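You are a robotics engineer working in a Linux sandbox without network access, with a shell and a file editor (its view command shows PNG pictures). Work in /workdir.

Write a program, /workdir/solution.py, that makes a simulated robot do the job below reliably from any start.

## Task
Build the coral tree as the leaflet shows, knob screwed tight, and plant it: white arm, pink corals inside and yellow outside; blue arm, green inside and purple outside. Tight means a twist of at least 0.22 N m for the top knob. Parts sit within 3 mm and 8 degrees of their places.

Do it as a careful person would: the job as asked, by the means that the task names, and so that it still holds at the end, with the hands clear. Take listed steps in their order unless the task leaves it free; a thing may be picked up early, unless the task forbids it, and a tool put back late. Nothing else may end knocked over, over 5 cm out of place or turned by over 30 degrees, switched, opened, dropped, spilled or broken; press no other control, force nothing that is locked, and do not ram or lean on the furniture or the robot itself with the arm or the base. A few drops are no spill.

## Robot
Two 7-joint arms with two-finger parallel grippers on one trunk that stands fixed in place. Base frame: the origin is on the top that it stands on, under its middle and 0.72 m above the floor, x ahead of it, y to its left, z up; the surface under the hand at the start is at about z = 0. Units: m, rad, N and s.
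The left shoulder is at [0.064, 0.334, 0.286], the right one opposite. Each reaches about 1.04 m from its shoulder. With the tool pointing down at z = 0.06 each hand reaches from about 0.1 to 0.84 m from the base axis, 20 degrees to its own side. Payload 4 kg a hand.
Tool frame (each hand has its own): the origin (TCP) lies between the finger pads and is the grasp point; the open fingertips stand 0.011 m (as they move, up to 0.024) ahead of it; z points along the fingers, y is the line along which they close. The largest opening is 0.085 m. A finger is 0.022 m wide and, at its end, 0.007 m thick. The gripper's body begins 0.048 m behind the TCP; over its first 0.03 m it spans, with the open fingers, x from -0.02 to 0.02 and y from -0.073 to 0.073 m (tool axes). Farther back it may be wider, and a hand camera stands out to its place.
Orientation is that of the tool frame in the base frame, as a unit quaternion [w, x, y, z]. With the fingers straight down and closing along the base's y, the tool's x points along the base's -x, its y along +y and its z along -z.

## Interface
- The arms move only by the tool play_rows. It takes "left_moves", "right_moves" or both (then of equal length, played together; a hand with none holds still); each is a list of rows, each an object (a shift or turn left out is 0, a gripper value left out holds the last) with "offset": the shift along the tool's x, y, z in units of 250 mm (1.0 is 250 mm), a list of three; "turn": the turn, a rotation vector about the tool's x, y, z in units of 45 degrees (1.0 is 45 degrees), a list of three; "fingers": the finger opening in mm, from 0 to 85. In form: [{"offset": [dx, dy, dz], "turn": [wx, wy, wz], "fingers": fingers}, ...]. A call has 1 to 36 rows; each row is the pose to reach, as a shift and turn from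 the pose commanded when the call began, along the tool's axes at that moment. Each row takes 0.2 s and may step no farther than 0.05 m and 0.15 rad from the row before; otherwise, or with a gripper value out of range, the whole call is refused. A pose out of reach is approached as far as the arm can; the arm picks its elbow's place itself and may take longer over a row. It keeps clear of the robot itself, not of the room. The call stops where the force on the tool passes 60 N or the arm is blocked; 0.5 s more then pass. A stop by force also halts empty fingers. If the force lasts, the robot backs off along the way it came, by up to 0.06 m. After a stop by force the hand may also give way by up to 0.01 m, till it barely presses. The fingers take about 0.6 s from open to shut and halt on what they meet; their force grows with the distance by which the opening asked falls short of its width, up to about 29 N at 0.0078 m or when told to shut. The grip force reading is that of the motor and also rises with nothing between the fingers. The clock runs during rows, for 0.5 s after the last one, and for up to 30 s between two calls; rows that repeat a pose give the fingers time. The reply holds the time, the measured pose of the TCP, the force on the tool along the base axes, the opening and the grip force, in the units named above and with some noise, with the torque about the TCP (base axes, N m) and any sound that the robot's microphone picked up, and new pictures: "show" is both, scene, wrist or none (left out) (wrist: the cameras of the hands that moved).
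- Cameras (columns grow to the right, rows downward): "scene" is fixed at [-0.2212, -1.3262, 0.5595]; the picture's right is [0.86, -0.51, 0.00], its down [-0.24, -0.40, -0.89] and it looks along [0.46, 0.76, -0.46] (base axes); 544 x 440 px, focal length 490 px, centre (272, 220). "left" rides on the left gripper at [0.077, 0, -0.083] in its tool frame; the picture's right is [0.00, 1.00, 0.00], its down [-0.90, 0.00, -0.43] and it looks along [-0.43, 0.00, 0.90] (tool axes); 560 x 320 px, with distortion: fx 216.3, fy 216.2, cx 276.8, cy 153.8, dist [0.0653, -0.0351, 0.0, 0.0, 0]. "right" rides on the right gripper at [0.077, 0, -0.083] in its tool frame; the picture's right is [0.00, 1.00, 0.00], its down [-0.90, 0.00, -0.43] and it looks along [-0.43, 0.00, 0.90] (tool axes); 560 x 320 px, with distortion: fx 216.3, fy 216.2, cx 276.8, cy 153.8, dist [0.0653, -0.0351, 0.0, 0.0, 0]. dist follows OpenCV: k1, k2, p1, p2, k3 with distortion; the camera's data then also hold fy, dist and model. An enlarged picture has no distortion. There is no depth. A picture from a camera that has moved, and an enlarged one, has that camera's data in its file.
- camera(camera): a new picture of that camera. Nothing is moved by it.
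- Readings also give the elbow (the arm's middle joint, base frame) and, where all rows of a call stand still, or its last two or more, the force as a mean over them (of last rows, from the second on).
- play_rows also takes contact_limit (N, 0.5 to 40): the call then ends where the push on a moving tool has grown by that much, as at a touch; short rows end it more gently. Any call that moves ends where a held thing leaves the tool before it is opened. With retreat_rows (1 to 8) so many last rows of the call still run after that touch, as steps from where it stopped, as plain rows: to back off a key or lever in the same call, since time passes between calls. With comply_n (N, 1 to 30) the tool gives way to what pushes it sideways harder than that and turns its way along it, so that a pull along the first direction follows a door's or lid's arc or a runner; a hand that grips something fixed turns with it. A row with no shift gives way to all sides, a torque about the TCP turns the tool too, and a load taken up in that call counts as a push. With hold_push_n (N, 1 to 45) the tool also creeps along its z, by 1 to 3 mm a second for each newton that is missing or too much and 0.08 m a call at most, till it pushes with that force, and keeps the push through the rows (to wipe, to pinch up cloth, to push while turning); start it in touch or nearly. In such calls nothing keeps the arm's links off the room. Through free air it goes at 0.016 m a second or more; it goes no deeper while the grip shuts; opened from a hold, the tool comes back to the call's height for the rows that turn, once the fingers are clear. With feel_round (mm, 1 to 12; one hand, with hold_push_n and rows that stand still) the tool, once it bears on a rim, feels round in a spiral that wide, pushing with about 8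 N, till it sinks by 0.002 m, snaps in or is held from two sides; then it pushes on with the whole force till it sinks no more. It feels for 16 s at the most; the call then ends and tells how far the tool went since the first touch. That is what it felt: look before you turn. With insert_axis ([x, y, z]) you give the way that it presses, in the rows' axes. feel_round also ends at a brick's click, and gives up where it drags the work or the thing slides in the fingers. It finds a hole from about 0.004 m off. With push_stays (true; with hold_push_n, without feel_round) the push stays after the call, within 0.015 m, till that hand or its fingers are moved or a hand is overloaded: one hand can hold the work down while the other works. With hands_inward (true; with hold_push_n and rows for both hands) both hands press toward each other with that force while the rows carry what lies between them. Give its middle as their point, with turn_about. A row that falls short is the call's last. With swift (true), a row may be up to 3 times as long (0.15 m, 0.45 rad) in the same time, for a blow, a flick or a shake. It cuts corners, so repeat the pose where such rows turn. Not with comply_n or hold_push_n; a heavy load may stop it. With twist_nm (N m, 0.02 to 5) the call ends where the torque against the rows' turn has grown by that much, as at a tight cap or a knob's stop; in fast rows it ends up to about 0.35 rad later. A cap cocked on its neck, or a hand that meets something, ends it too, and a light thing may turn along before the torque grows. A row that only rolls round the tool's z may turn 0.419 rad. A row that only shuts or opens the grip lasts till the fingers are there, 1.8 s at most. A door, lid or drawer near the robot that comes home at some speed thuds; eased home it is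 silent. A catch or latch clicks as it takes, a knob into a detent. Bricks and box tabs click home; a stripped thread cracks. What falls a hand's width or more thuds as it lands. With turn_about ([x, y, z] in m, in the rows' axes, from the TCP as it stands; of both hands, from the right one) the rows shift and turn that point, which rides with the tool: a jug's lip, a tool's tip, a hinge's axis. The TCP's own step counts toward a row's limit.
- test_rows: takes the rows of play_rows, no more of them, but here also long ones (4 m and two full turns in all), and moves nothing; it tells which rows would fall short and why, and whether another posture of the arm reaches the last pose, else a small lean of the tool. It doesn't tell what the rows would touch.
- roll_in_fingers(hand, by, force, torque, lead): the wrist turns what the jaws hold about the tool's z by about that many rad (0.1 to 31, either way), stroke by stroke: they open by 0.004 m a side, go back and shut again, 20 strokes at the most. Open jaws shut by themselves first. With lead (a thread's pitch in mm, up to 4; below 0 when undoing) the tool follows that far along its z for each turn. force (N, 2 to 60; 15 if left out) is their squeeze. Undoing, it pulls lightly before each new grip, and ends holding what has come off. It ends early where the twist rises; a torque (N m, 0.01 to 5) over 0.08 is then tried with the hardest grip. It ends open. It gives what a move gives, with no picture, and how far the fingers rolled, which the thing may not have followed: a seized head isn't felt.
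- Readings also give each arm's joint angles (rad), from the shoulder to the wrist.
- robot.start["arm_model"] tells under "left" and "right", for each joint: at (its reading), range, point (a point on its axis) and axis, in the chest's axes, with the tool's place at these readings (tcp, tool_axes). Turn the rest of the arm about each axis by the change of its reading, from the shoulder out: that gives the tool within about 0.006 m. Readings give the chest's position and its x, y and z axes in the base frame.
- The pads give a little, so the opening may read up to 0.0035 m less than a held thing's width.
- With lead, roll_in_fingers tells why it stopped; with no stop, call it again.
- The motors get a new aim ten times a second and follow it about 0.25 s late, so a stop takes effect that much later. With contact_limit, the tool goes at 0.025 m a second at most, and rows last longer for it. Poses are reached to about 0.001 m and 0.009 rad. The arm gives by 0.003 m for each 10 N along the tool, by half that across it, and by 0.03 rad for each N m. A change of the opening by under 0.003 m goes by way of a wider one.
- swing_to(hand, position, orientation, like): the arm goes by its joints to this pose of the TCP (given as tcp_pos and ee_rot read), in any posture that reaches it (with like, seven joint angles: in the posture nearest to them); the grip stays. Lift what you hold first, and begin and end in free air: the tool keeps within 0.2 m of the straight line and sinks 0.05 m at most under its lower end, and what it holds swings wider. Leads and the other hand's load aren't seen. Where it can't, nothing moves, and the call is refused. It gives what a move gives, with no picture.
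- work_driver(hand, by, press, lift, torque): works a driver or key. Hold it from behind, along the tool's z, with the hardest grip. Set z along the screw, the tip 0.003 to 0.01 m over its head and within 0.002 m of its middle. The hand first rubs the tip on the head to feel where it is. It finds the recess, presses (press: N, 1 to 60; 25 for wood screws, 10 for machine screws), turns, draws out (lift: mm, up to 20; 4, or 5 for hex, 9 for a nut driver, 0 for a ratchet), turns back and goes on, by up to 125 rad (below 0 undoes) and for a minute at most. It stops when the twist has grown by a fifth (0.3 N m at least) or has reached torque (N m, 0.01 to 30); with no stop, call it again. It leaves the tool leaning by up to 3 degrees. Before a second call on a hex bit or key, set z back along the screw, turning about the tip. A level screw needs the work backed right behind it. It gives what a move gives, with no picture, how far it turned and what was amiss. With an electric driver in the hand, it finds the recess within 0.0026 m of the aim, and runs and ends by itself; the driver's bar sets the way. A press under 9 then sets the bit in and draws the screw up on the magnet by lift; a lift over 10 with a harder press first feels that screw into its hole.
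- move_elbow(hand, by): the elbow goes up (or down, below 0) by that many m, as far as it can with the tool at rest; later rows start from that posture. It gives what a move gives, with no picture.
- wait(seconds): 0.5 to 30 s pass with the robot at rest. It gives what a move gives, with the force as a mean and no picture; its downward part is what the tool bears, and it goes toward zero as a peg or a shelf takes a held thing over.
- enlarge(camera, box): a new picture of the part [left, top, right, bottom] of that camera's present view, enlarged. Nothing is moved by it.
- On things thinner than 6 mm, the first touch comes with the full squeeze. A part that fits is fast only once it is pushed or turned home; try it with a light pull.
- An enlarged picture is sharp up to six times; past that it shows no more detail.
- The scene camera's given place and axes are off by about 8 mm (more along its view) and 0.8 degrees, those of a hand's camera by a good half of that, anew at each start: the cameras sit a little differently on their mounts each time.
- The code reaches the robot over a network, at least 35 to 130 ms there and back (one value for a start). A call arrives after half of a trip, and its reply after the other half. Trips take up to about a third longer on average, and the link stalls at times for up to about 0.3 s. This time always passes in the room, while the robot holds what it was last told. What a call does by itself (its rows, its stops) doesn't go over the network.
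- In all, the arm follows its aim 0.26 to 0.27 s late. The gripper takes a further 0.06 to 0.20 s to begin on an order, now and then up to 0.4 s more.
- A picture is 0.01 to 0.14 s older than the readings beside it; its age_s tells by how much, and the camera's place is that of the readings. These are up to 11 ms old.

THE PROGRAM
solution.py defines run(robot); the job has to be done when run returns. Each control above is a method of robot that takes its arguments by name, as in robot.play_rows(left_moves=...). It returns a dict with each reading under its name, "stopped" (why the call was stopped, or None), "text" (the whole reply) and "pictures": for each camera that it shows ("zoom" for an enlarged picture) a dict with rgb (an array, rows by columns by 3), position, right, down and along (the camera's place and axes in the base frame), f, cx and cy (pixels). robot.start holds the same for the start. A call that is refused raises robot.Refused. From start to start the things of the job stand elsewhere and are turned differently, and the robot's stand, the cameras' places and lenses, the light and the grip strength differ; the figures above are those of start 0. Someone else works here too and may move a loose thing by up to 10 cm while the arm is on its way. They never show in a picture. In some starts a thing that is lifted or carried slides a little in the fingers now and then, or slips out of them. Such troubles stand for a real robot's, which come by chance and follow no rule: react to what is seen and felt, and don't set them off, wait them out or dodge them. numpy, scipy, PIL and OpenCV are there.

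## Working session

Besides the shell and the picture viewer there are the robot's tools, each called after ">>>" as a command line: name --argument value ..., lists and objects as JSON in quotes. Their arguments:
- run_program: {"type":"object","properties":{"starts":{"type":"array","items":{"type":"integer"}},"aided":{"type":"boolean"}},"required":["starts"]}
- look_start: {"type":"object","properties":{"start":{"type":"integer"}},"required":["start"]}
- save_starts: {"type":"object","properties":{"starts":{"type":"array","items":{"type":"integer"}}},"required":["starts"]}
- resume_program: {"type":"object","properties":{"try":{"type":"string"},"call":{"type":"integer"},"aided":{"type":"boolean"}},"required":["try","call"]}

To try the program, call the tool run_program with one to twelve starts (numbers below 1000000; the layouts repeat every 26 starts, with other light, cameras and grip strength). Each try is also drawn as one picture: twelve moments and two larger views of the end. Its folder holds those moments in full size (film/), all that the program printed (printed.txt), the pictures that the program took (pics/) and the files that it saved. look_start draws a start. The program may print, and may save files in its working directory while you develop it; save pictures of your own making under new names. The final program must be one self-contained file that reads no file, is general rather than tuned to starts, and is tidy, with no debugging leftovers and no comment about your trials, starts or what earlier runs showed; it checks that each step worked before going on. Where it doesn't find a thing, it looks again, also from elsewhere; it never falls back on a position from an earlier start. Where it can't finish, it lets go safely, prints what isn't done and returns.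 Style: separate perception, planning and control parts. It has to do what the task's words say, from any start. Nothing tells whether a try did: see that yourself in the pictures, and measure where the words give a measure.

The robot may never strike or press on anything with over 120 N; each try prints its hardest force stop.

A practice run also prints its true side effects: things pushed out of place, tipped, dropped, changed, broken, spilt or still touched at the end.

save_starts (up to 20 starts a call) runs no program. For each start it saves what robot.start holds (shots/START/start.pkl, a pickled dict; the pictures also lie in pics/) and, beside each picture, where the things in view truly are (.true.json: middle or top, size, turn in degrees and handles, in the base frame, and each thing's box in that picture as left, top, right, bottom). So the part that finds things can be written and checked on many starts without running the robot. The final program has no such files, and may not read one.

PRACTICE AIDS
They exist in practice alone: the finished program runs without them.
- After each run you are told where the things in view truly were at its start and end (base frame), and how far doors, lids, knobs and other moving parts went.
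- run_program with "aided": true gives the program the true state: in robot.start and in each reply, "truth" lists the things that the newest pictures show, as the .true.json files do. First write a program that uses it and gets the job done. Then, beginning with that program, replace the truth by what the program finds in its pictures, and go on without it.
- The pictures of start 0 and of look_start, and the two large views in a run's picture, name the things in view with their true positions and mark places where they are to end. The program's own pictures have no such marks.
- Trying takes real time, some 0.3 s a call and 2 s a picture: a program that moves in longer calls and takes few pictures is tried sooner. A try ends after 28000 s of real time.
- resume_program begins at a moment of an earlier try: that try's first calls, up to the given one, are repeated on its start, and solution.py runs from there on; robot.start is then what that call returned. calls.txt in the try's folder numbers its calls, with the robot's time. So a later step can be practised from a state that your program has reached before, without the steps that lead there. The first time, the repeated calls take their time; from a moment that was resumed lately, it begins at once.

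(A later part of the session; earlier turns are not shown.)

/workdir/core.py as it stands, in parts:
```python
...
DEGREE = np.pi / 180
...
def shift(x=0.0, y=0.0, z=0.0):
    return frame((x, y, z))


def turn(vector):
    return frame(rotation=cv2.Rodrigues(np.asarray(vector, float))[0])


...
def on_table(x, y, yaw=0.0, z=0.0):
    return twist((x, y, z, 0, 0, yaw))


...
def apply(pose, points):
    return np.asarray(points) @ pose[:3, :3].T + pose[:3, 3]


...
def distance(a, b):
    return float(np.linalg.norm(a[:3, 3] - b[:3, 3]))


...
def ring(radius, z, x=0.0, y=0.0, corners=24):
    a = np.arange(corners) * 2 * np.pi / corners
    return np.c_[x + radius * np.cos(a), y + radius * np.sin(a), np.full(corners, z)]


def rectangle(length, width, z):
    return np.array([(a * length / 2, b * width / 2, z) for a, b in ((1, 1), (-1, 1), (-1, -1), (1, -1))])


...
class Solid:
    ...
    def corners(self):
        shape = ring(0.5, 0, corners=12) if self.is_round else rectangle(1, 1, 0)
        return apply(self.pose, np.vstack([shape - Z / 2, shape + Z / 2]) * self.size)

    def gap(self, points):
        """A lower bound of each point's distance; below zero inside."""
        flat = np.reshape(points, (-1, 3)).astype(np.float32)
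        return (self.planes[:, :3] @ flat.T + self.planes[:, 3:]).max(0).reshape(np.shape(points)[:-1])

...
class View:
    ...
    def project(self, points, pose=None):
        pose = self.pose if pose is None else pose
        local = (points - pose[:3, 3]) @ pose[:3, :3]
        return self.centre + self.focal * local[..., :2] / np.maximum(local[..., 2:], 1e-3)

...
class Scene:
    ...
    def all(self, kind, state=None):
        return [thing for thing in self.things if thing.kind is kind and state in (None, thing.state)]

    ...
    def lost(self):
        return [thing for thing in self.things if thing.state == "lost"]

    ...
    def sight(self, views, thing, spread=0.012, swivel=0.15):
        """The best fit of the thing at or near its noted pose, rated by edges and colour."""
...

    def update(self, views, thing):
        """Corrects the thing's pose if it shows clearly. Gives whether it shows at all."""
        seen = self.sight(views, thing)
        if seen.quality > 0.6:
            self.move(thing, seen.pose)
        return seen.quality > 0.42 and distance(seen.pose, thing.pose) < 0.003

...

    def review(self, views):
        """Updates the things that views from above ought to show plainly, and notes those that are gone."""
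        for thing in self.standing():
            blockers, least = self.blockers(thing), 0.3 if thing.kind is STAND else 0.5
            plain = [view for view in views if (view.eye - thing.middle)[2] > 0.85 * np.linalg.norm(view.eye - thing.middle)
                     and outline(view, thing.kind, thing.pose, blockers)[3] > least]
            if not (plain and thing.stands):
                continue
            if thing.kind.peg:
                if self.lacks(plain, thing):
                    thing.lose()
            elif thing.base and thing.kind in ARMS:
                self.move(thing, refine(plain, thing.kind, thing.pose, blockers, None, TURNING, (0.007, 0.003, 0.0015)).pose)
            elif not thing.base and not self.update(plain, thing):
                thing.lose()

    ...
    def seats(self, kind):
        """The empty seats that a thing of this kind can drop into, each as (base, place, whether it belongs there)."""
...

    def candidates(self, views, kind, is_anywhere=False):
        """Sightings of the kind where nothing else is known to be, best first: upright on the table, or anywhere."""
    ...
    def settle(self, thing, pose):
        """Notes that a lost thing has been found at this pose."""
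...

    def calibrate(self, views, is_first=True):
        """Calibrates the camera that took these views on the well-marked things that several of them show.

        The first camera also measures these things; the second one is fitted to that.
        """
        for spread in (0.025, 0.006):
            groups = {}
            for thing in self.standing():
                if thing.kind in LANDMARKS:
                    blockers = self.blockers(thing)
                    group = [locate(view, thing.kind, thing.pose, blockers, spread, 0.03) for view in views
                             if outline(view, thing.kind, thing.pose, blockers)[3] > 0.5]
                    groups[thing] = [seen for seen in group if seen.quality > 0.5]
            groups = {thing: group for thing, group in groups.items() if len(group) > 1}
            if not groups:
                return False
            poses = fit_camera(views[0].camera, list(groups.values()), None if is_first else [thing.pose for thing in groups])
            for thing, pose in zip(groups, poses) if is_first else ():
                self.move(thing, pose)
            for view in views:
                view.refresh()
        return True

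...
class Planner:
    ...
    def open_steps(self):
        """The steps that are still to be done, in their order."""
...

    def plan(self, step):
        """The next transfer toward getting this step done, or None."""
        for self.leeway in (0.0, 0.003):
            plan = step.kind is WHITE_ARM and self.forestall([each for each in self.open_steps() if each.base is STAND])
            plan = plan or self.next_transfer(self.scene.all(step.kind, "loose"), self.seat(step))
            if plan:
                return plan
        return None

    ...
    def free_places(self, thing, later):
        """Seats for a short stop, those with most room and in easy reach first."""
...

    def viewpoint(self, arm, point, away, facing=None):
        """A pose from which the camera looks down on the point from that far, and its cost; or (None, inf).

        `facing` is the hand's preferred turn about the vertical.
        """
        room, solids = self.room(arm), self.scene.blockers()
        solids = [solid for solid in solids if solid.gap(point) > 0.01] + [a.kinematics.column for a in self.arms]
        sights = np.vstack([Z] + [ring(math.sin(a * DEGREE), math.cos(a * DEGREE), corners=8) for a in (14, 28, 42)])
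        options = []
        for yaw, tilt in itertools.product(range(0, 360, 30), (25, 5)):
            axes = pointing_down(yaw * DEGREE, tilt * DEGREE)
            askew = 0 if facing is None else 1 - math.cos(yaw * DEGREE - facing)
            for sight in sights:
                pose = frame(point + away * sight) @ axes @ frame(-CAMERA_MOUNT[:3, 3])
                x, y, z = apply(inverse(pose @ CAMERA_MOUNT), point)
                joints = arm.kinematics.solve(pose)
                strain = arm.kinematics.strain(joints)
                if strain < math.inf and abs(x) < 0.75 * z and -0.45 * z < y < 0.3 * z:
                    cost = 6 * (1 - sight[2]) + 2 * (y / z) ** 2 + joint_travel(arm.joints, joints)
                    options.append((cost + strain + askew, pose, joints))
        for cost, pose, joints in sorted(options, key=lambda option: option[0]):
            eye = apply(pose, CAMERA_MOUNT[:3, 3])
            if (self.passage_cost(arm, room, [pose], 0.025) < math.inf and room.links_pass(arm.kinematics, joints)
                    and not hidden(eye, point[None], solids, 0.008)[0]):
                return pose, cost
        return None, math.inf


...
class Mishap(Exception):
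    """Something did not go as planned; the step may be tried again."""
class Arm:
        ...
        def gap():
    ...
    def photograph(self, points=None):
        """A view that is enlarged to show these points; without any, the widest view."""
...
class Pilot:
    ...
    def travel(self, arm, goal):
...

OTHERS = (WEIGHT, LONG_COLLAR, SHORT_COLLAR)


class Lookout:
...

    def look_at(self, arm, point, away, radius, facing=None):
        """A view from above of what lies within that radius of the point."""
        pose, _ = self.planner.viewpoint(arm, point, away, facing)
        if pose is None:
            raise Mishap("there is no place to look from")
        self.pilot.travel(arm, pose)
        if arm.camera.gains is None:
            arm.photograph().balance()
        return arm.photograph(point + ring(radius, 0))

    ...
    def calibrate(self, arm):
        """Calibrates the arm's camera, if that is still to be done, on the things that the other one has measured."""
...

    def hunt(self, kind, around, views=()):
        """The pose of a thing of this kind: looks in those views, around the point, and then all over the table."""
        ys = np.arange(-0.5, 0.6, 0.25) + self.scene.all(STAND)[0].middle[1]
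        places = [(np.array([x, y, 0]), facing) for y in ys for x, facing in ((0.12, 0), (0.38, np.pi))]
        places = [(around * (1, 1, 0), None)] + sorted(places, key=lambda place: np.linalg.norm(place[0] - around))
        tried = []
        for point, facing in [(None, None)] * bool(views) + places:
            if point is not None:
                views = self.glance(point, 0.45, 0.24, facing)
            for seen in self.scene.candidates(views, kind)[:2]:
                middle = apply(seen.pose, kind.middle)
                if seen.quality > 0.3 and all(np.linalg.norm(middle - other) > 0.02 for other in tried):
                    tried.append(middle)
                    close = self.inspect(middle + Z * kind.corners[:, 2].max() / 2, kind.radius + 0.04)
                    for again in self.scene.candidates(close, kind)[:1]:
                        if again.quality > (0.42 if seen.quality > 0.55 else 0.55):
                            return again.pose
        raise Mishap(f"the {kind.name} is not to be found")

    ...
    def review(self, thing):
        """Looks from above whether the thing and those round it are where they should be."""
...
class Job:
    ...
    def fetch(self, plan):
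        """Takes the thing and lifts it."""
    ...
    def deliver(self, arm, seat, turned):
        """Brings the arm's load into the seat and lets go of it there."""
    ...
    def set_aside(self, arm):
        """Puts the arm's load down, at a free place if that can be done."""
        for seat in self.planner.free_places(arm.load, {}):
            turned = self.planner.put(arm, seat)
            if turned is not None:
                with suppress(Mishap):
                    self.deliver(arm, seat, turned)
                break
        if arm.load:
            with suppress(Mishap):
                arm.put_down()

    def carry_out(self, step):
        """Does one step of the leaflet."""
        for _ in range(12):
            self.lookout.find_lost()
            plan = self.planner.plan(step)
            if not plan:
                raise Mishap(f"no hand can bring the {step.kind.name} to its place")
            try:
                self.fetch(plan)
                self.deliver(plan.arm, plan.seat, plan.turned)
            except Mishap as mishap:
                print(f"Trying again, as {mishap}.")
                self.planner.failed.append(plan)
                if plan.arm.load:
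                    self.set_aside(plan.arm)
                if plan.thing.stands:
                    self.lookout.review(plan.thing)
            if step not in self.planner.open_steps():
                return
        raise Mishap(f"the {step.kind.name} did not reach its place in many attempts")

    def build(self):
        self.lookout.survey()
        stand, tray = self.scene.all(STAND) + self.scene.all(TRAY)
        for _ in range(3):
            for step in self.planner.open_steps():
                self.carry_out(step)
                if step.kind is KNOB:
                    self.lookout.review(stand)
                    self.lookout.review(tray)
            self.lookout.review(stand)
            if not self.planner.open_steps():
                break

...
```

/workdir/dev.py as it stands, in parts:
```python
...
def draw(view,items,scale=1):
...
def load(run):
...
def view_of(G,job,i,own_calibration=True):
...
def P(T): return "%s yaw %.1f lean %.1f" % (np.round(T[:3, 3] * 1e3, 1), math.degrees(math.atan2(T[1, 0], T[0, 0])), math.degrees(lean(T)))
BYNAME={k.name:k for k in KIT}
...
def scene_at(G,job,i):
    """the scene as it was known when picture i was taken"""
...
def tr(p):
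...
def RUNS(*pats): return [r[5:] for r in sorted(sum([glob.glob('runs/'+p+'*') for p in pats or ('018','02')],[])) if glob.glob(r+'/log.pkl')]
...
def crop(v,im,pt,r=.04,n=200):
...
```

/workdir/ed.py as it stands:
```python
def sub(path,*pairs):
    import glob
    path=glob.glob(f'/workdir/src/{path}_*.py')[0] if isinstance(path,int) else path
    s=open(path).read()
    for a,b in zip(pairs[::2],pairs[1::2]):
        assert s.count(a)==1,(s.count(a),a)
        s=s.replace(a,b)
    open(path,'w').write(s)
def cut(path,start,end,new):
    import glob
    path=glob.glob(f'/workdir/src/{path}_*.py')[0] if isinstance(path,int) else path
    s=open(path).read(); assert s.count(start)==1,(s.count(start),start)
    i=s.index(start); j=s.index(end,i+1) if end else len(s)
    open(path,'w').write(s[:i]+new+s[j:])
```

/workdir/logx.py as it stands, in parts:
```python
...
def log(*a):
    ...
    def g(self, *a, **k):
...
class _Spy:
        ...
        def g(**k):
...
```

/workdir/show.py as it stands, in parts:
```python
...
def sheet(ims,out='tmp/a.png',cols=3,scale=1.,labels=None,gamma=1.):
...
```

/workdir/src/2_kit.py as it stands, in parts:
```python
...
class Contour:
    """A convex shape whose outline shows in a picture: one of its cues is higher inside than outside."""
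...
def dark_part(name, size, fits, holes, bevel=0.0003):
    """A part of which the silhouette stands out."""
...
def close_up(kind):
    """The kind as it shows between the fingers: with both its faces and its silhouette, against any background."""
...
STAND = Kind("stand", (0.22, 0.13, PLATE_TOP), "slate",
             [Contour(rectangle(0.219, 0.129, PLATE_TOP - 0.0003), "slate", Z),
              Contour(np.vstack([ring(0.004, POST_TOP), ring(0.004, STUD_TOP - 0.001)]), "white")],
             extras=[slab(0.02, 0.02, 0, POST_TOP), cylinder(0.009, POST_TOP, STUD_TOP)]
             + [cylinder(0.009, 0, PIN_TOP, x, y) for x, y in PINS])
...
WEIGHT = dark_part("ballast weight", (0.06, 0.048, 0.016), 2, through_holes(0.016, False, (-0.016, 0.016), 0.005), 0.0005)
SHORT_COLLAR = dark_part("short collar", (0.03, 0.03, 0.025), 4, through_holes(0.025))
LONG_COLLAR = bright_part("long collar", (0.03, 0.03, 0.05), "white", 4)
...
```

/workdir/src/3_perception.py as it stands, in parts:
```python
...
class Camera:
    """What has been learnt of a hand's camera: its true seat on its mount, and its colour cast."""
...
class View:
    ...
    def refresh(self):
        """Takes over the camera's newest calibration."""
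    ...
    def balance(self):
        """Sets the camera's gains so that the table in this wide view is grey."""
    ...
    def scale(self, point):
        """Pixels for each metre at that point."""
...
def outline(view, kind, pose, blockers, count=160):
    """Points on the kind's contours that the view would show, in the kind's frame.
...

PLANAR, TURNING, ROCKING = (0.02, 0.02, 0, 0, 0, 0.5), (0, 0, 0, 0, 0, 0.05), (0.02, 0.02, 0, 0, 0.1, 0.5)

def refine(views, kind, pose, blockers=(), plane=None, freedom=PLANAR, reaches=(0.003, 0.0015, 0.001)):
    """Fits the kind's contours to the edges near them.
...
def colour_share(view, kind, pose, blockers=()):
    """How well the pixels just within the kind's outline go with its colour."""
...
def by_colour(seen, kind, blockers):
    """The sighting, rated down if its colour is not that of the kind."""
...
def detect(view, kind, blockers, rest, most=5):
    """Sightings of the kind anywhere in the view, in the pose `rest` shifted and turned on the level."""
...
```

```bash
cd /workdir && python - <<'E'
from ed import *
sub(3,'PLANAR, TURNING, ROCKING = (0.02, 0.02, 0, 0, 0, 0.5), (0, 0, 0, 0, 0, 0.05), (0.02, 0.02, 0, 0, 0.1, 0.5)',
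'''PLANAR, ROCKING = (0.02, 0.02, 0, 0, 0, 0.5), (0.02, 0.02, 0, 0, 0.1, 0.5)
TURNING, RISING = (0, 0, 0, 0, 0, 0.05), (0.001, 0.001, 0.02, 0, 0, 0.05)''')
sub(4,'''    def update(self, views, thing):''','''    def sight_above(self, views, kind, seat, most):
        """The best fit of the kind in that seat, or straight above it by so much at the most."""
        blockers = self.blockers(level=seat[2, 3])
        fits = [refine(views, close_up(kind), shift(z=height) @ seat, blockers, None, RISING) for height in np.arange(0, most, 0.005)]
        return max((by_colour(seen, close_up(kind), blockers) for seen in fits), key=lambda s: s.quality)

    def update(self, views, thing):''')
sub(5,'''    def viewpoint(self, arm, point, away, facing=None):''','''    def viewpoint(self, arm, point, away, facing=None, slant=0.0):''',
'''        `facing` is the hand's preferred turn about the vertical.''','''        `facing` is the hand's preferred turn about the vertical, `slant` that of the line of sight from it.''',
'cost = 6 * (1 - sight[2]) + 2','cost = 3 * (math.acos(sight[2]) - slant) ** 2 + 2',
'''        for self.leeway in (0.0, 0.003):
''','''        for leeway in (0.0, 0.003):
            self.leeway = leeway
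''')
cut(7,'    def look_at(','    def calibrate(','''    def look_at(self, arm, point, away, radius, facing=None, slant=0.0):
        """A view from above of what lies within that radius of the point."""
        pose, _ = self.planner.viewpoint(arm, point, away, facing, slant)
        if pose is None:
            raise Mishap("there is no place to look from")
        self.pilot.travel(arm, pose)
        if arm.camera.gains is None:
            arm.photograph().balance()
        return arm.photograph(point + ring(radius, 0))

    def glance(self, point, away, radius, facing=None, slant=0.0):
        """Like look_at with the handier arm; gives a list, which is empty if no camera can get there."""
        costs = {arm: self.planner.viewpoint(arm, point, away, facing, slant)[1] + 2 * arm.price for arm in self.arms}
        for arm in sorted(costs, key=costs.get):
            if costs[arm] < math.inf:
                with suppress(Mishap):
                    self.calibrate(arm)
                    return [self.look_at(arm, point, away, radius, facing, slant)]
        return []

    def inspect(self, point, radius, slant=0.0):
        """Close views, if it can be done with the hand turned both ways, so that errors cancel."""
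        for away in (0.25, 0.45):
            for view in self.glance(point, away, radius, None, slant):
                return [view] + self.glance(point, away, radius, math.atan2(view.tool[1, 0], view.tool[0, 0]), slant)
        return []

''')
cut(7,'    def hunt(','    def review(','''    def hunt(self, kind, around, views=(), is_anywhere=False):
        """The pose of a thing of this kind: looks in those views, around the point, and then all over the table."""
        ys = np.arange(-0.5, 0.6, 0.25) + self.scene.all(STAND)[0].middle[1]
        places = [(np.array([x, y, 0]), facing, 0.0) for y in ys for x, facing in ((0.12, 0), (0.38, np.pi))]
        places += [(around * (1, 1, 0), None, 0.0)] + [(around * (1, 1, 0), facing, SLANT) for facing in (1.5, -1.5)]
        places.sort(key=lambda place: np.linalg.norm(place[0] - around) + 0.2 * place[2])
        tried = []
        for views in itertools.chain([views], (self.glance(point, 0.45, 0.24, *how) for point, *how in places)):
            for seen in self.scene.candidates(views, kind, is_anywhere)[:2]:
                middle = apply(seen.pose, kind.middle)
                if seen.quality > 0.3 and all(np.linalg.norm(middle - other) > 0.02 for other in tried):
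                    tried.append(middle)
                    close = self.inspect(middle + Z * kind.corners[:, 2].max() / 2, kind.radius + 0.05)
                    for again in self.scene.candidates(close, kind, is_anywhere)[:1]:
                        if again.quality > (0.42 if seen.quality > 0.55 else 0.55):
                            return again.pose
        raise Mishap(f"the {kind.name} is not to be found")

    def trace(self, thing):
        """The pose of a lost thing. A part that was last above its seat has most likely slid down to it."""
        kind = thing.kind
        for base, place, _ in self.scene.seats(kind):
            seat = base.pose @ place
            *aside, above = (thing.pose - seat)[:3, 3]
            if math.hypot(*aside) < 0.01 and not kind.peg:
                views = self.inspect(thing.middle - Z * above / 2, max(above, kind.radius) + 0.04, SLANT)
                seen = views and self.scene.sight_above(views, kind, seat, max(above, 0.001))
                if seen and seen.quality > 0.5:
                    return seen.pose
        return self.hunt(kind, thing.middle, is_anywhere=True)

    def find_lost(self):
        for thing in self.scene.lost():
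            self.scene.settle(thing, self.trace(thing))

''')
cut(7,'    def carry_out(','    def build(','''    def attempt(self, step):
        """Makes one transfer toward the step. After a mishap it frees the hand and looks how things stand."""
        self.lookout.find_lost()
        if step not in self.planner.open_steps():
            return
        plan = self.planner.plan(step)
        if not plan:
            raise Mishap(f"no hand can bring the {step.kind.name} to its place")
        try:
            self.fetch(plan)
            self.deliver(plan.arm, plan.seat, plan.turned)
        except Mishap:
            self.planner.failed.append(plan)
            self.set_aside(plan.arm)
            if plan.thing.stands:
                self.lookout.review(plan.thing)
            raise

    def carry_out(self, step):
        """Does one step of the leaflet."""
        troubles = []
        for _ in range(12):
            try:
                self.attempt(step)
            except Mishap as mishap:
                troubles.append(str(mishap))
                if troubles.count(str(mishap)) > 4:
                    raise
                print(f"Trying again, as {mishap}.")
            if step not in self.planner.open_steps():
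                return
        raise Mishap(f"the {step.kind.name} did not reach its place in many attempts")

''')
sub(7,'''        """Puts the arm's load down, at a free place if that can be done."""
        for seat in self.planner.free_places(arm.load, {}):''','''        """Puts down whatever the arm holds, at a free place if that can be done."""
        for seat in self.planner.free_places(arm.load, {}) if arm.load else ():''',
'OTHERS = (WEIGHT, LONG_COLLAR, SHORT_COLLAR)\n','OTHERS = (WEIGHT, LONG_COLLAR, SHORT_COLLAR)\nSLANT = 42 * DEGREE     # of a view that is to show heights, or what lies under the tree\n')
E
python build.py logx.py
cat > t26.py <<'E'
from dev import *
def fmt(r): return [(round(float(x.quality),2),P(x.pose)) for x in r[:3]]
for run in ('022_start0','022_start3'):
    G,job=load(run); L=G['pics']
    lines=[l for l in open(f'runs/{run}/log.txt') if 'TRUTH' in l]
    for i,l in zip([12,17,22,27,32]+list(range(36,65,4)),lines):
        t=eval(l.split('TRUTH')[1]); w=scene_at(G,job,i-1); vs=[view_of(G,job,j) for j in (i,i+1)]; sc=job.scene
        kind=sc.lost()[0].kind; t0=time.time()
        print(run[-1],i,kind.name,t and (t['centre'],t['tilt']))
        print('   wide',fmt(sc.candidates([w],kind,True))); print('   close',fmt(sc.candidates(vs,kind,True)),'%.1fs'%(time.time()-t0))
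E
python t26.py | sed -e 's/  */ /g' -e "s/'//g"
```

```text
0 12 top knob None
 wide [(0.99, [ 457.9 -243.3 0. ] yaw 5.3 lean 0.0), (0.4, [321.3 221.5 0. ] yaw -16.3 lean 0.0)]
 close [(0.86, [ 458. -243.8 0. ] yaw 12.5 lean 0.0)] 2.7s
0 17 long collar ([0.499, -0.899, 0.025], 0)
 wide [(0.84, [ 499.4 -898.7 0. ] yaw 30.6 lean 0.0), (0.35, [ 572.3 -1016.5 0. ] yaw 1.2 lean 0.0), (0.27, [ 315.3 -1076.9 15. ] yaw 89.0 lean 90.0)]
 close [(0.92, [ 499.2 -899. 0. ] yaw 30.1 lean 0.0)] 6.4s
0 22 long collar ([0.1, -0.773, 0.025], 0)
 wide [(0.93, [ 100.2 -772.8 0. ] yaw 77.9 lean 0.0), (0.36, [ 230.6 -901.2 12. ] yaw -5.9 lean 0.0), (0.35, [ 108.8 -889.1 12. ] yaw -5.3 lean 0.0)]
 close [(0.95, [ 99.7 -773. 0. ] yaw 77.4 lean 0.0)] 6.8s
0 27 short collar ([0.175, -0.693, 0.013], 0)
 wide [(0.52, [ 174.9 -693.1 0. ] yaw 91.0 lean 0.0), (0.41, [ 327.9 -656.9 15. ] yaw 90.3 lean 90.0)]
 close [(0.61, [ 175. -703.1 15. ] yaw 91.1 lean 90.0), (0.3, [ 145.5 -693.3 15. ] yaw 0.2 lean 90.0)] 6.4s
0 32 number tag ([0.078, -0.653, 0.004], 0)
 wide [(0.97, [ 78.2 -652.6 0. ] yaw 56.5 lean 0.0)]
 close [(0.94, [ 77.7 -652.8 0. ] yaw 56.4 lean 0.0)] 4.3s
0 36 pink coral ([0.369, -0.733, 0.014], 90)
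 wide [(0.97, [ 376.8 -724.6 14.1] yaw 49.6 lean 91.0)]
 close [(0.96, [ 376.2 -724.5 13.9] yaw -130.0 lean 89.3)] 4.7s
0 40 green coral ([0.298, -0.692, 0.023], 0)
 wide [(0.59, [ 297.6 -692.7 16. ] yaw 0.0 lean 0.0)]
 close [(0.59, [ 298.2 -692.3 16. ] yaw 0.0 lean 0.0)] 5.1s
0 44 yellow coral ([0.132, -0.629, 0.035], 0)
 wide [(0.59, [ 132. -631.2 16. ] yaw 0.0 lean 0.0)]
 close [(0.59, [ 130.9 -631.9 16. ] yaw 0.0 lean 0.0)] 7.4s
0 48 purple coral ([0.263, -0.774, 0.031], 0)
 wide [(0.59, [ 263.8 -774.1 16. ] yaw 0.0 lean 0.0)]
 close [(0.59, [ 263.1 -774.8 16. ] yaw 0.0 lean 0.0)] 4.7s
0 52 pink coral ([0.184, -0.187, 0.033], 0)
 wide [(0.74, [ 171.3 -189.5 34.3] yaw 8.4 lean 75.7)]
 close [(0.59, [ 184.7 -187.2 38. ] yaw 0.0 lean 0.0)] 1.4s
0 56 green coral ([0.19, -0.151, 0.038], 95)
 wide [(0.93, [ 191.6 -144.9 36. ] yaw -100.2 lean 89.6)]
 close [(0.78, [ 191.6 -144.1 36.8] yaw 80.7 lean 96.2)] 1.5s
0 60 yellow coral ([0.238, -0.199, 0.041], 0)
 wide [(0.68, [ 229. -204.9 34.4] yaw 35.6 lean 76.4)]
 close [(0.59, [ 240. -197.4 38. ] yaw 0.0 lean 0.0)] 1.9s
0 64 purple coral ([0.238, -0.08, 0.014], 90)
 wide [(1.0, [252.2 -82.9 13.9] yaw 169.4 lean 89.2)]
 close [(0.9, [252.7 -83. 14. ] yaw 169.7 lean 89.8)] 5.2s
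3 12 top knob None
 wide [(0.99, [296.9 98.8 0. ] yaw 24.2 lean 0.0)]
 close [(0.91, [297.1 98.7 0. ] yaw -9.4 lean 0.0)] 3.0s
3 17 long collar ([0.185, -0.053, 0.025], 0)
 wide [(0.98, [184.6 -52.9 0. ] yaw 58.8 lean 0.0), (0.26, [180.5 356.5 0. ] yaw 89.1 lean 0.0)]
 close [(0.92, [184.3 -52.6 0. ] yaw 59.2 lean 0.0)] 6.5s
3 22 long collar ([0.185, -0.053, 0.025], 0)
 wide []
 close [] 4.4s
3 27 short collar ([0.205, 0.038, 0.013], 0)
 wide [(0.65, [205.5 38.2 0. ] yaw 3.8 lean 0.0), (0.43, [224.4 -49.5 15. ] yaw -180.0 lean 90.0), (0.36, [394.9 133.9 15. ] yaw 78.7 lean 90.0)]
 close [(0.53, [233.8 -30.2 27. ] yaw 90.0 lean 90.0), (0.36, [200.2 53.6 15. ] yaw -88.0 lean 90.0)] 5.3s
3 32 number tag ([0.369, -0.287, 0.004], 0)
 wide [(0.98, [ 368.8 -287.4 0. ] yaw 5.9 lean 0.0)]
 close [(0.97, [ 369.1 -287.3 0. ] yaw 6.6 lean 0.0)] 2.8s
3 36 pink coral ([0.426, -0.009, 0.014], 90)
 wide [(0.91, [433.1 -19.6 15.4] yaw -57.3 lean 101.4)]
 close [(1.01, [431.9 -17.9 14. ] yaw 44.9 lean 89.9)] 5.4s
3 40 green coral ([0.38, 0.114, 0.014], 97)
 wide [(1.02, [385.8 111.7 14.2] yaw -28.9 lean 91.2)]
 close [(0.93, [385.9 111.2 14.9] yaw -29.7 lean 97.1)] 4.8s
3 44 yellow coral ([0.327, 0.079, 0.012], 102)
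 wide [(0.87, [331.3 64.2 13.8] yaw 110.1 lean 88.8)]
 close [(0.87, [332.1 62. 15.4] yaw -73.4 lean 101.3)] 4.7s
3 48 purple coral ([0.457, -0.083, 0.017], 75)
 wide [(0.97, [441.8 -85.3 12.7] yaw 6.6 lean 79.2)]
 close [(0.83, [442.8 -85.1 12.3] yaw 8.3 lean 75.7)] 4.0s
3 52 pink coral ([0.288, 0.199, 0.033], 0)
 wide [(0.67, [298.2 205.7 34.1] yaw -143.9 lean 74.5)]
 close [(0.59, [288.2 199.2 38. ] yaw 0.0 lean 0.0)] 1.3s
3 56 green coral ([0.282, 0.237, 0.038], 97)
 wide [(0.94, [286.5 238.4 35.8] yaw -160.1 lean 88.1)]
 close [(0.81, [287.8 239.4 36.9] yaw 19.9 lean 97.1)] 1.8s
3 60 yellow coral ([0.339, 0.188, 0.041], 0)
 wide [(0.98, [294. 101.5 10.7] yaw -13.1 lean 61.9), (0.59, [343.1 190. 38. ] yaw 0.0 lean 0.0), (0.48, [480.8 619.3 14. ] yaw 104.4 lean 90.4)]
 close [(0.84, [295.7 102.4 12.1] yaw -8.5 lean 74.5), (0.59, [340.8 189.4 38. ] yaw 0.0 lean 0.0)] 5.9s
3 64 purple coral ([0.416, 0.314, 0.013], 93)
 wide [(0.97, [428.7 308.5 14.3] yaw -21.3 lean 92.3)]
 close [(0.87, [428.6 308.9 14.3] yaw -21.4 lean 92.2)] 4.0s
```

```bash
cd /workdir && cat > t27.py <<'E'
from dev import *
ims=[];lab=[]
for run,c,yaw in (('022_start0',(.175,-.693),-89),('022_start3',(.205,.038),1)):
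    G,job=load(run)
    for j in (26,27,28):
        v=scene_at(G,job,j); pose=on_table(*c,yaw*DEGREE); b=job.scene.blockers()
        s=refine([v],SHORT_COLLAR,pose,b); print(run,j,s.quality,s.in_sight,colour_share(v,SHORT_COLLAR,s.pose,b),P(s.pose),[(round(x.quality,2),P(x.pose)) for x in detect(v,SHORT_COLLAR,b,np.eye(4))][:2])
        ims+=[crop(v,v.raw,pose[:3,3]+.012*Z,.05,260),crop(v,draw(v,[('',s)],2),pose[:3,3]+.012*Z,.05,260)]; lab+=[str(j)]*2
sheet(ims,'tmp/a.png',6,1,lab)
E
python t27.py
```

```text
022_start0 26 0.5140599719520935 1.0 0.9616591334342957 [ 174.9 -693.1    0. ] yaw -89.1 lean 0.0 [(0.51, '[ 174.9 -693.1    0. ] yaw 90.9 lean 0.0'), (np.float64(0.24), '[  404.8 -1047.4     0. ] yaw 40.2 lean 0.0')]
022_start0 27 0.5347297931733814 1.0 0.9622808694839478 [ 174.9 -693.1    0. ] yaw -88.8 lean 0.0 [(0.54, '[ 174.9 -693.1    0. ] yaw 1.2 lean 0.0'), (np.float64(0.25), '[ 160.1 -693.3    0. ] yaw 0.2 lean 0.0')]
022_start0 28 0.5525841430279556 1.0 0.9717419743537903 [ 174.7 -692.8    0. ] yaw -88.7 lean 0.0 [(0.55, '[ 174.6 -692.9    0. ] yaw 91.4 lean 0.0'), (0.31, '[ 185.8 -692.6    0. ] yaw 0.8 lean 0.0')]
022_start3 26 0.6474480433350916 1.0 0.8544089198112488 [205.4  38.2   0. ] yaw 3.7 lean 0.0 [(0.64, '[205.5  38.2   0. ] yaw 3.8 lean 0.0'), (0.34, '[440.6 138.    0. ] yaw 73.8 lean 0.0')]
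022_start3 27 0.3602752344279609 1.0 0.767612636089325 [205.7  38.3   0. ] yaw 1.4 lean 0.0 [(0.36, '[205.7  37.5   0. ] yaw 1.3 lean 0.0'), (np.float64(0.05), '[281.1  84.5   0. ] yaw 4.5 lean 0.0')]
022_start3 28 0.35774716407697843 1.0 0.753625750541687 [204.7  38.8   0. ] yaw 1.1 lean 0.0 [(0.38, '[204.7  39.3   0. ] yaw 1.1 lean 0.0'), (np.float64(0.06), '[292.   86.5   0. ] yaw 1.5 lean 0.0')]
```

View /workdir/tmp/a.png

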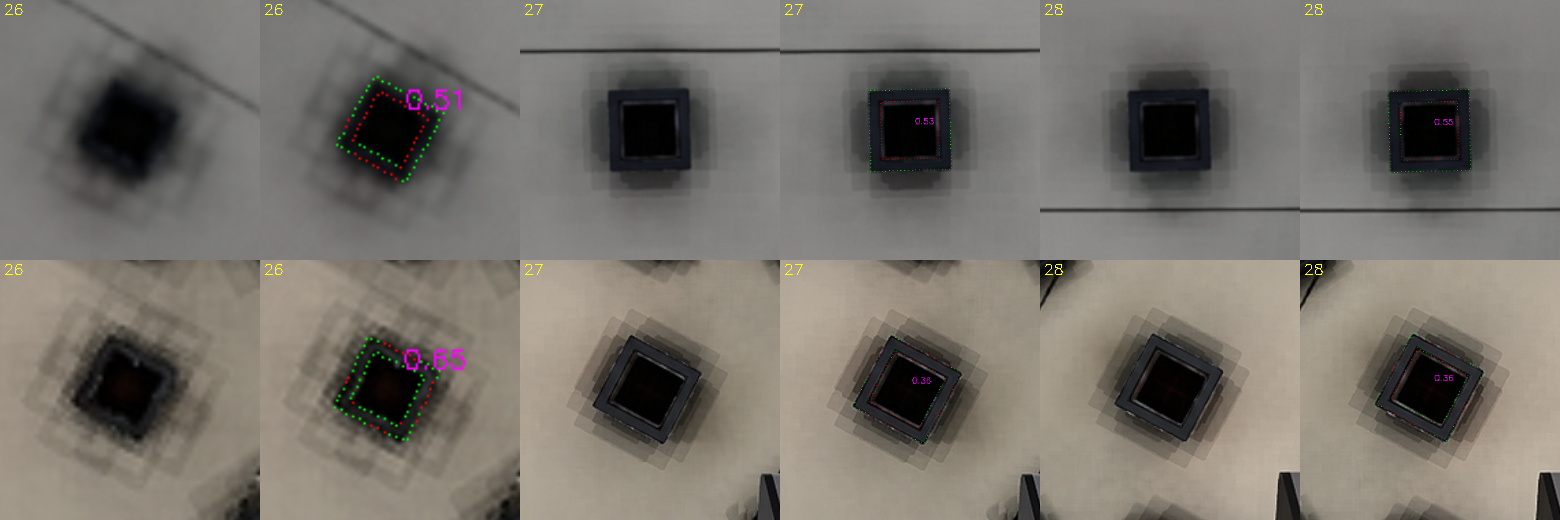

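```bash
cd /workdir && cat > t28.py <<'E'
from dev import *
data={}
for run in RUNS('018','020','022'):
    G,job=load(run)
    for i,p in enumerate(G['pics']):
        if not G['events'] or p['call']<G['events'][0][0]: continue
        for t in tr(p):
            if t['name'] in ('short collar','ballast weight','long collar') and t['foot_top_z'][0]<.002 and t['tilt']<2:
                v=scene_at(G,job,i); v.camera=Camera(); v.camera.error=p['error']; v.camera.gains=p['gains']; v.refresh()
                kind=BYNAME[t['name']]; pose=on_table(*t['centre'][:2],t['yaw']*DEGREE)
                b=[s for s in job.scene.blockers() if s.gap(np.array(t['centre']))>.003]
                if outline(v,kind,pose,b)[3]>.8 and .12<np.linalg.norm(v.eye-pose[:3,3])<.55: data.setdefault(t['name'],[]).append((run,i,v,pose,b))
for v in [d[2] for D in data.values() for d in D]: v._images.clear(); v.rgb=None
pickle.dump(data,open('tmp/parts.pkl','wb')); print({k:len(v) for k,v in data.items()})
E
python t28.py; cat > t29.py <<'E'
from dev import *
D=pickle.load(open('tmp/parts.pkl','rb'))['short collar']
for d in D: d[2].refresh()
sc=np.array([v.scale(p[:3,3]) for r,i,v,p,b in D]); up=np.array([(v.eye-p[:3,3])[2]/np.linalg.norm(v.eye-p[:3,3]) for r,i,v,p,b in D])
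groups={'close':(sc>1500)&(up>.85),'wide':(sc<=1500)&(up>.85),'slant':up<=.85}; print({k:int(g.sum()) for k,g in groups.items()})
for hole,bev in [(21,.3),(20,.3),(19.5,.3),(19,.3),(18.5,.3),(18,.3),(19,0),(19,.6)]:
    K=dark_part('s',(.03,.03,.025),4,[Contour(rectangle(hole/1e3,hole/1e3,z),'dark',f,True) for z,f in ((.025,Z),(0,-Z))],bev/1e3)
    q=np.array([refine([v],K,p,b).quality for r,i,v,p,b in D])
    print(hole,bev,{k:np.percentile(q[g],(0,10,50,90)) for k,g in groups.items()})
E
python t29.py
```

```text
{'ballast weight': 118, 'long collar': 165, 'short collar': 115}
{'close': 12, 'wide': 48, 'slant': 55}
21 0.3 {'close': array([0.36, 0.36, 0.54, 0.75]), 'wide': array([0.36, 0.54, 0.71, 0.9 ]), 'slant': array([0.52, 0.68, 0.77, 0.86])}
20 0.3 {'close': array([0.36, 0.41, 0.6 , 0.69]), 'wide': array([0.36, 0.55, 0.69, 0.82]), 'slant': array([0.42, 0.63, 0.76, 0.83])}
19.5 0.3 {'close': array([0.34, 0.39, 0.59, 0.82]), 'wide': array([0.35, 0.54, 0.69, 0.79]), 'slant': array([0.4 , 0.57, 0.74, 0.81])}
19 0.3 {'close': array([0.33, 0.38, 0.58, 0.92]), 'wide': array([0.36, 0.54, 0.67, 0.77]), 'slant': array([0.38, 0.49, 0.74, 0.81])}
18.5 0.3 {'close': array([0.32, 0.38, 0.57, 0.93]), 'wide': array([0.37, 0.5 , 0.65, 0.76]), 'slant': array([0.34, 0.42, 0.71, 0.8 ])}
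18 0.3 {'close': array([0.3 , 0.4 , 0.54, 0.84]), 'wide': array([0.36, 0.49, 0.63, 0.75]), 'slant': array([0.32, 0.43, 0.7 , 0.79])}
19 0 {'close': array([0.36, 0.4 , 0.62, 0.9 ]), 'wide': array([0.36, 0.53, 0.67, 0.75]), 'slant': array([0.35, 0.43, 0.65, 0.76])}
19 0.6 {'close': array([0.29, 0.36, 0.51, 0.76]), 'wide': array([0.34, 0.46, 0.63, 0.73]), 'slant': array([0.38, 0.44, 0.73, 0.82])}
```

```bash
cd /workdir && cat >> t29.py <<'E'
ims=[];lab=[]
S=[refine([v],SHORT_COLLAR,p,b) for r,i,v,p,b in D]
order=[k for k in np.argsort([s.quality for s in S])][:14]+[k for k in np.where(groups['close'])[0] if S[k].quality>.55][:4]
for k in order:
    r,i,v,p,b=D[k]; ims+=[(255*(crop(v,v.raw,p[:3,3]+.02*Z,.028,200)/255)**.6).astype(np.uint8),crop(v,draw(v,[('',S[k])],2),p[:3,3]+.02*Z,.028,200)]; lab+=[f'{r[1:3]}_{r[9:]}:{i}','%d'%sc[k]]
sheet(ims,'tmp/a.png',8,1,lab)
E
python t29.py >/dev/null
```

```text
(no output)
```

View /workdir/tmp/a.png

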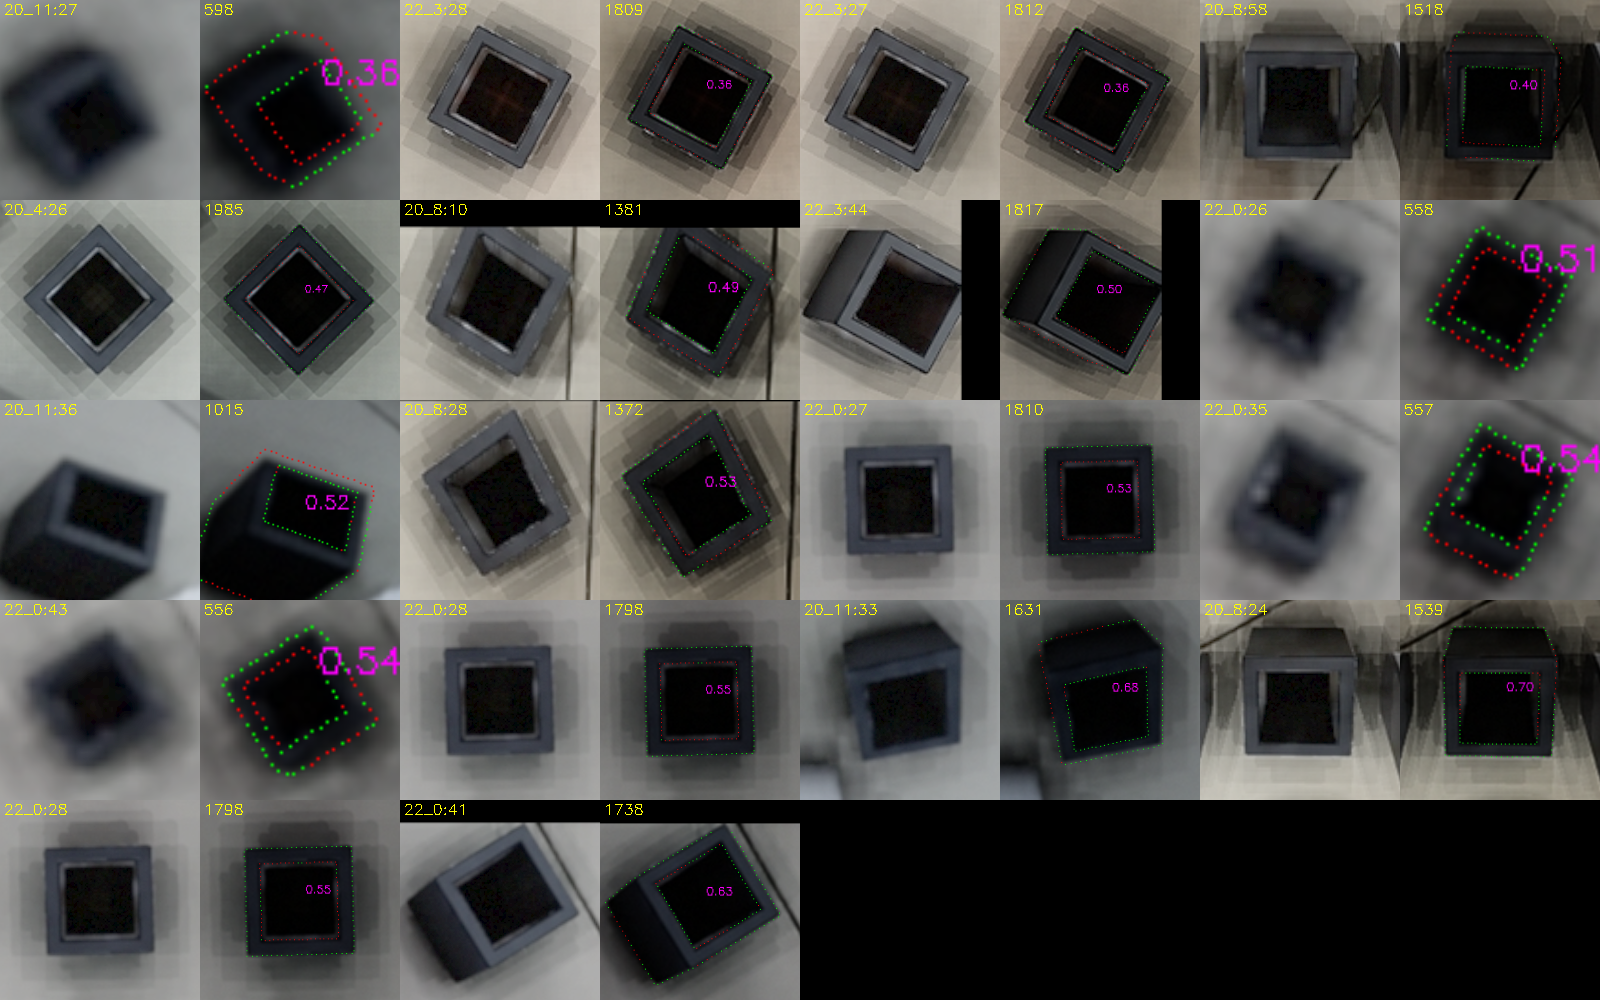

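```bash
cd /workdir && cat > t29.py <<'E'
from dev import *
import core
A=pickle.load(open('tmp/parts.pkl','rb'))
o=core.outline
def o2(view,kind,pose,blockers,count=160):
    points,normals,numbers,s=o(view,kind,pose,blockers,count)
    placed=apply(pose,points); sunk=view.project(placed-kind.size[2]*Z)-view.project(placed)
    wall=(sunk*normals).sum(1)/view.scale(pose[:3,3])
    k=~np.array([c.is_hole for c in kind.contours])[numbers]|(wall<0.0002)|(wall>MODE)
    return points[k],normals[k],numbers[k],s
for name in ('short collar','ballast weight'):
  D=A[name]; K=BYNAME[name]
  for d in D: d[2].refresh()
  sc=np.array([v.scale(p[:3,3]) for r,i,v,p,b in D]); up=np.array([(v.eye-p[:3,3])[2]/np.linalg.norm(v.eye-p[:3,3]) for r,i,v,p,b in D])
  groups={'close':(sc>1200)&(up>.85),'wide':(sc<=1200)&(up>.85),'slant':up<=.85}; print({k:int(g.sum()) for k,g in groups.items()})
  for MODE in (0,.004,1):
    core.outline=o2
    S=[refine([v],K,p,b) for r,i,v,p,b in D]; q=np.array([s.quality for s in S]); e=np.array([distance(s.pose,d[3]) for s,d in zip(S,D)])*1e3
    print(MODE,*['%s %s err %s'%(k,np.percentile(q[g],(0,10,50,90)),np.percentile(e[g],(50,90))) for k,g in groups.items()])
E
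python t29.py
```

```text
{'close': 15, 'wide': 45, 'slant': 55}
0 close [0.36 0.38 0.53 0.75] err [0.39 0.86] wide [0.36 0.59 0.71 0.9 ] err [0.64 2.23] slant [0.52 0.68 0.77 0.86] err [1.29 5.77]
0.004 close [0.41 0.47 0.73 0.89] err [0.3  0.65] wide [0.36 0.61 0.71 0.91] err [0.62 2.25] slant [0.52 0.68 0.78 0.88] err [1.29 5.77]
1 close [0.39 0.47 0.79 0.89] err [0.31 0.82] wide [0.38 0.58 0.81 0.92] err [0.64 2.26] slant [0.37 0.71 0.84 0.93] err [1.15 6.47]
{'close': 8, 'wide': 47, 'slant': 63}
0 close [0.09 0.09 0.17 0.22] err [2.06 2.97] wide [0.09 0.12 0.22 0.38] err [2.28 4.43] slant [0.05 0.09 0.15 0.3 ] err [2.58 5.21]
0.004 close [0.1  0.11 0.19 0.26] err [2.05 2.98] wide [0.1  0.13 0.25 0.4 ] err [2.28 4.45] slant [0.04 0.08 0.15 0.3 ] err [2.58 5.26]
1 close [0.12 0.12 0.22 0.28] err [2.06 3.  ] wide [0.09 0.13 0.24 0.42] err [2.42 4.24] slant [0.06 0.09 0.18 0.32] err [3.07 6.64]
```

```bash
cd /workdir && python - <<'E'
from ed import *
sub('t29.py',"D=A[name]; K=BYNAME[name]","D=[(r,i,v,p@turn(Z*np.pi/2),b) for r,i,v,p,b in A[name]]; K0=BYNAME[name]",
"for MODE in (0,.004,1):\n","for MODE,cue,bev in ((0,'dark',0),(1,'dark',0),(1,'dark slate',0),(1,'dark slate',.0002)):\n    c=K0.contours[0].corners; K=replace(K0,contours=[Contour(c+bev*np.sign(c-K0.middle),cue)]+K0.contours[1:])\n","print(MODE,","print(MODE,cue,bev,")
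E
python t29.py
```

```text
{'close': 15, 'wide': 45, 'slant': 55}
0 dark 0 close [0.35 0.38 0.54 0.75] err [0.38 0.82] wide [0.35 0.59 0.72 0.9 ] err [0.64 2.23] slant [0.49 0.68 0.77 0.86] err [1.29 5.75]
1 dark 0 close [0.39 0.47 0.79 0.89] err [0.31 0.83] wide [0.37 0.59 0.81 0.92] err [0.61 2.25] slant [0.37 0.71 0.85 0.93] err [1.15 6.48]
1 dark slate 0 close [0.68 0.75 0.84 0.94] err [0.3  1.12] wide [0.38 0.77 0.86 0.94] err [0.65 2.21] slant [0.16 0.73 0.88 0.94] err [1.19 4.67]
1 dark slate 0.0002 close [0.55 0.71 0.82 0.94] err [0.33 1.22] wide [0.36 0.75 0.87 0.93] err [0.69 2.41] slant [0.33 0.68 0.82 0.92] err [1.13 6.37]
{'close': 8, 'wide': 47, 'slant': 63}
0 dark 0 close [0.39 0.41 0.44 0.71] err [0.63 0.93] wide [0.24 0.34 0.75 0.93] err [0.81 4.45] slant [0.2  0.5  0.76 0.91] err [0.94 3.85]
1 dark 0 close [0.29 0.3  0.43 0.75] err [0.6  0.79] wide [0.23 0.34 0.72 0.94] err [0.97 4.21] slant [0.26 0.49 0.77 0.92] err [0.98 3.68]
1 dark slate 0 close [0.56 0.61 0.71 0.8 ] err [0.69 1.01] wide [0.36 0.71 0.87 0.94] err [0.66 4.14] slant [0.28 0.53 0.82 0.93] err [0.97 3.43]
1 dark slate 0.0002 close [0.6  0.61 0.7  0.76] err [0.66 1.08] wide [0.35 0.66 0.85 0.92] err [0.65 4.27] slant [0.28 0.47 0.73 0.89] err [1.03 3.52]
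```

```bash
cd /workdir && python - <<'E'
from ed import *
sub('t29.py',"((0,'dark',0),(1,'dark',0),(1,'dark slate',0),(1,'dark slate',.0002))","((1,'dark slate',-.0002),(.004,'dark slate',0),(0,'dark slate',0))")
open('t29.py','a').write('''
ims=[];lab=[]
for k in list(np.where(groups['close'])[0])+[k for k in np.argsort(q) if up[k]>.85][:4]:
    r,i,v,p,b=D[k]; ims+=[(255*(crop(v,v.raw,p[:3,3]+.016*Z,.045,260)/255)**.6).astype(np.uint8),crop(v,draw(v,[('',S[k])],2),p[:3,3]+.016*Z,.045,260)]; lab+=[f'{r[1:3]}_{r[9:]}:{i}','%d'%sc[k]]
sheet(ims,'tmp/a.png',6,1,lab)
''')
E
python t29.py
```

```text
{'close': 15, 'wide': 45, 'slant': 55}
1 dark slate -0.0002 close [0.72 0.73 0.77 0.85] err [0.3  0.93] wide [0.34 0.73 0.85 0.93] err [0.68 2.04] slant [0.19 0.75 0.87 0.93] err [1.15 4.73]
0.004 dark slate 0 close [0.59 0.73 0.79 0.94] err [0.37 1.05] wide [0.42 0.69 0.79 0.94] err [0.73 2.2 ] slant [0.21 0.68 0.81 0.9 ] err [1.27 4.72]
0 dark slate 0 close [0.53 0.55 0.67 0.77] err [0.37 1.13] wide [0.42 0.68 0.78 0.92] err [0.68 2.18] slant [0.21 0.68 0.8  0.89] err [1.29 4.72]
{'close': 8, 'wide': 47, 'slant': 63}
1 dark slate -0.0002 close [0.56 0.6  0.71 0.77] err [0.83 1.12] wide [0.38 0.73 0.85 0.94] err [0.75 3.94] slant [0.26 0.55 0.86 0.94] err [0.97 3.37]
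0.004 dark slate 0 close [0.6  0.63 0.71 0.78] err [0.65 1.07] wide [0.32 0.75 0.86 0.94] err [0.58 4.32] slant [0.23 0.53 0.82 0.92] err [0.92 3.78]
0 dark slate 0 close [0.59 0.62 0.7  0.76] err [0.67 1.06] wide [0.31 0.72 0.86 0.93] err [0.59 4.33] slant [0.23 0.52 0.82 0.93] err [0.92 3.8 ]
```

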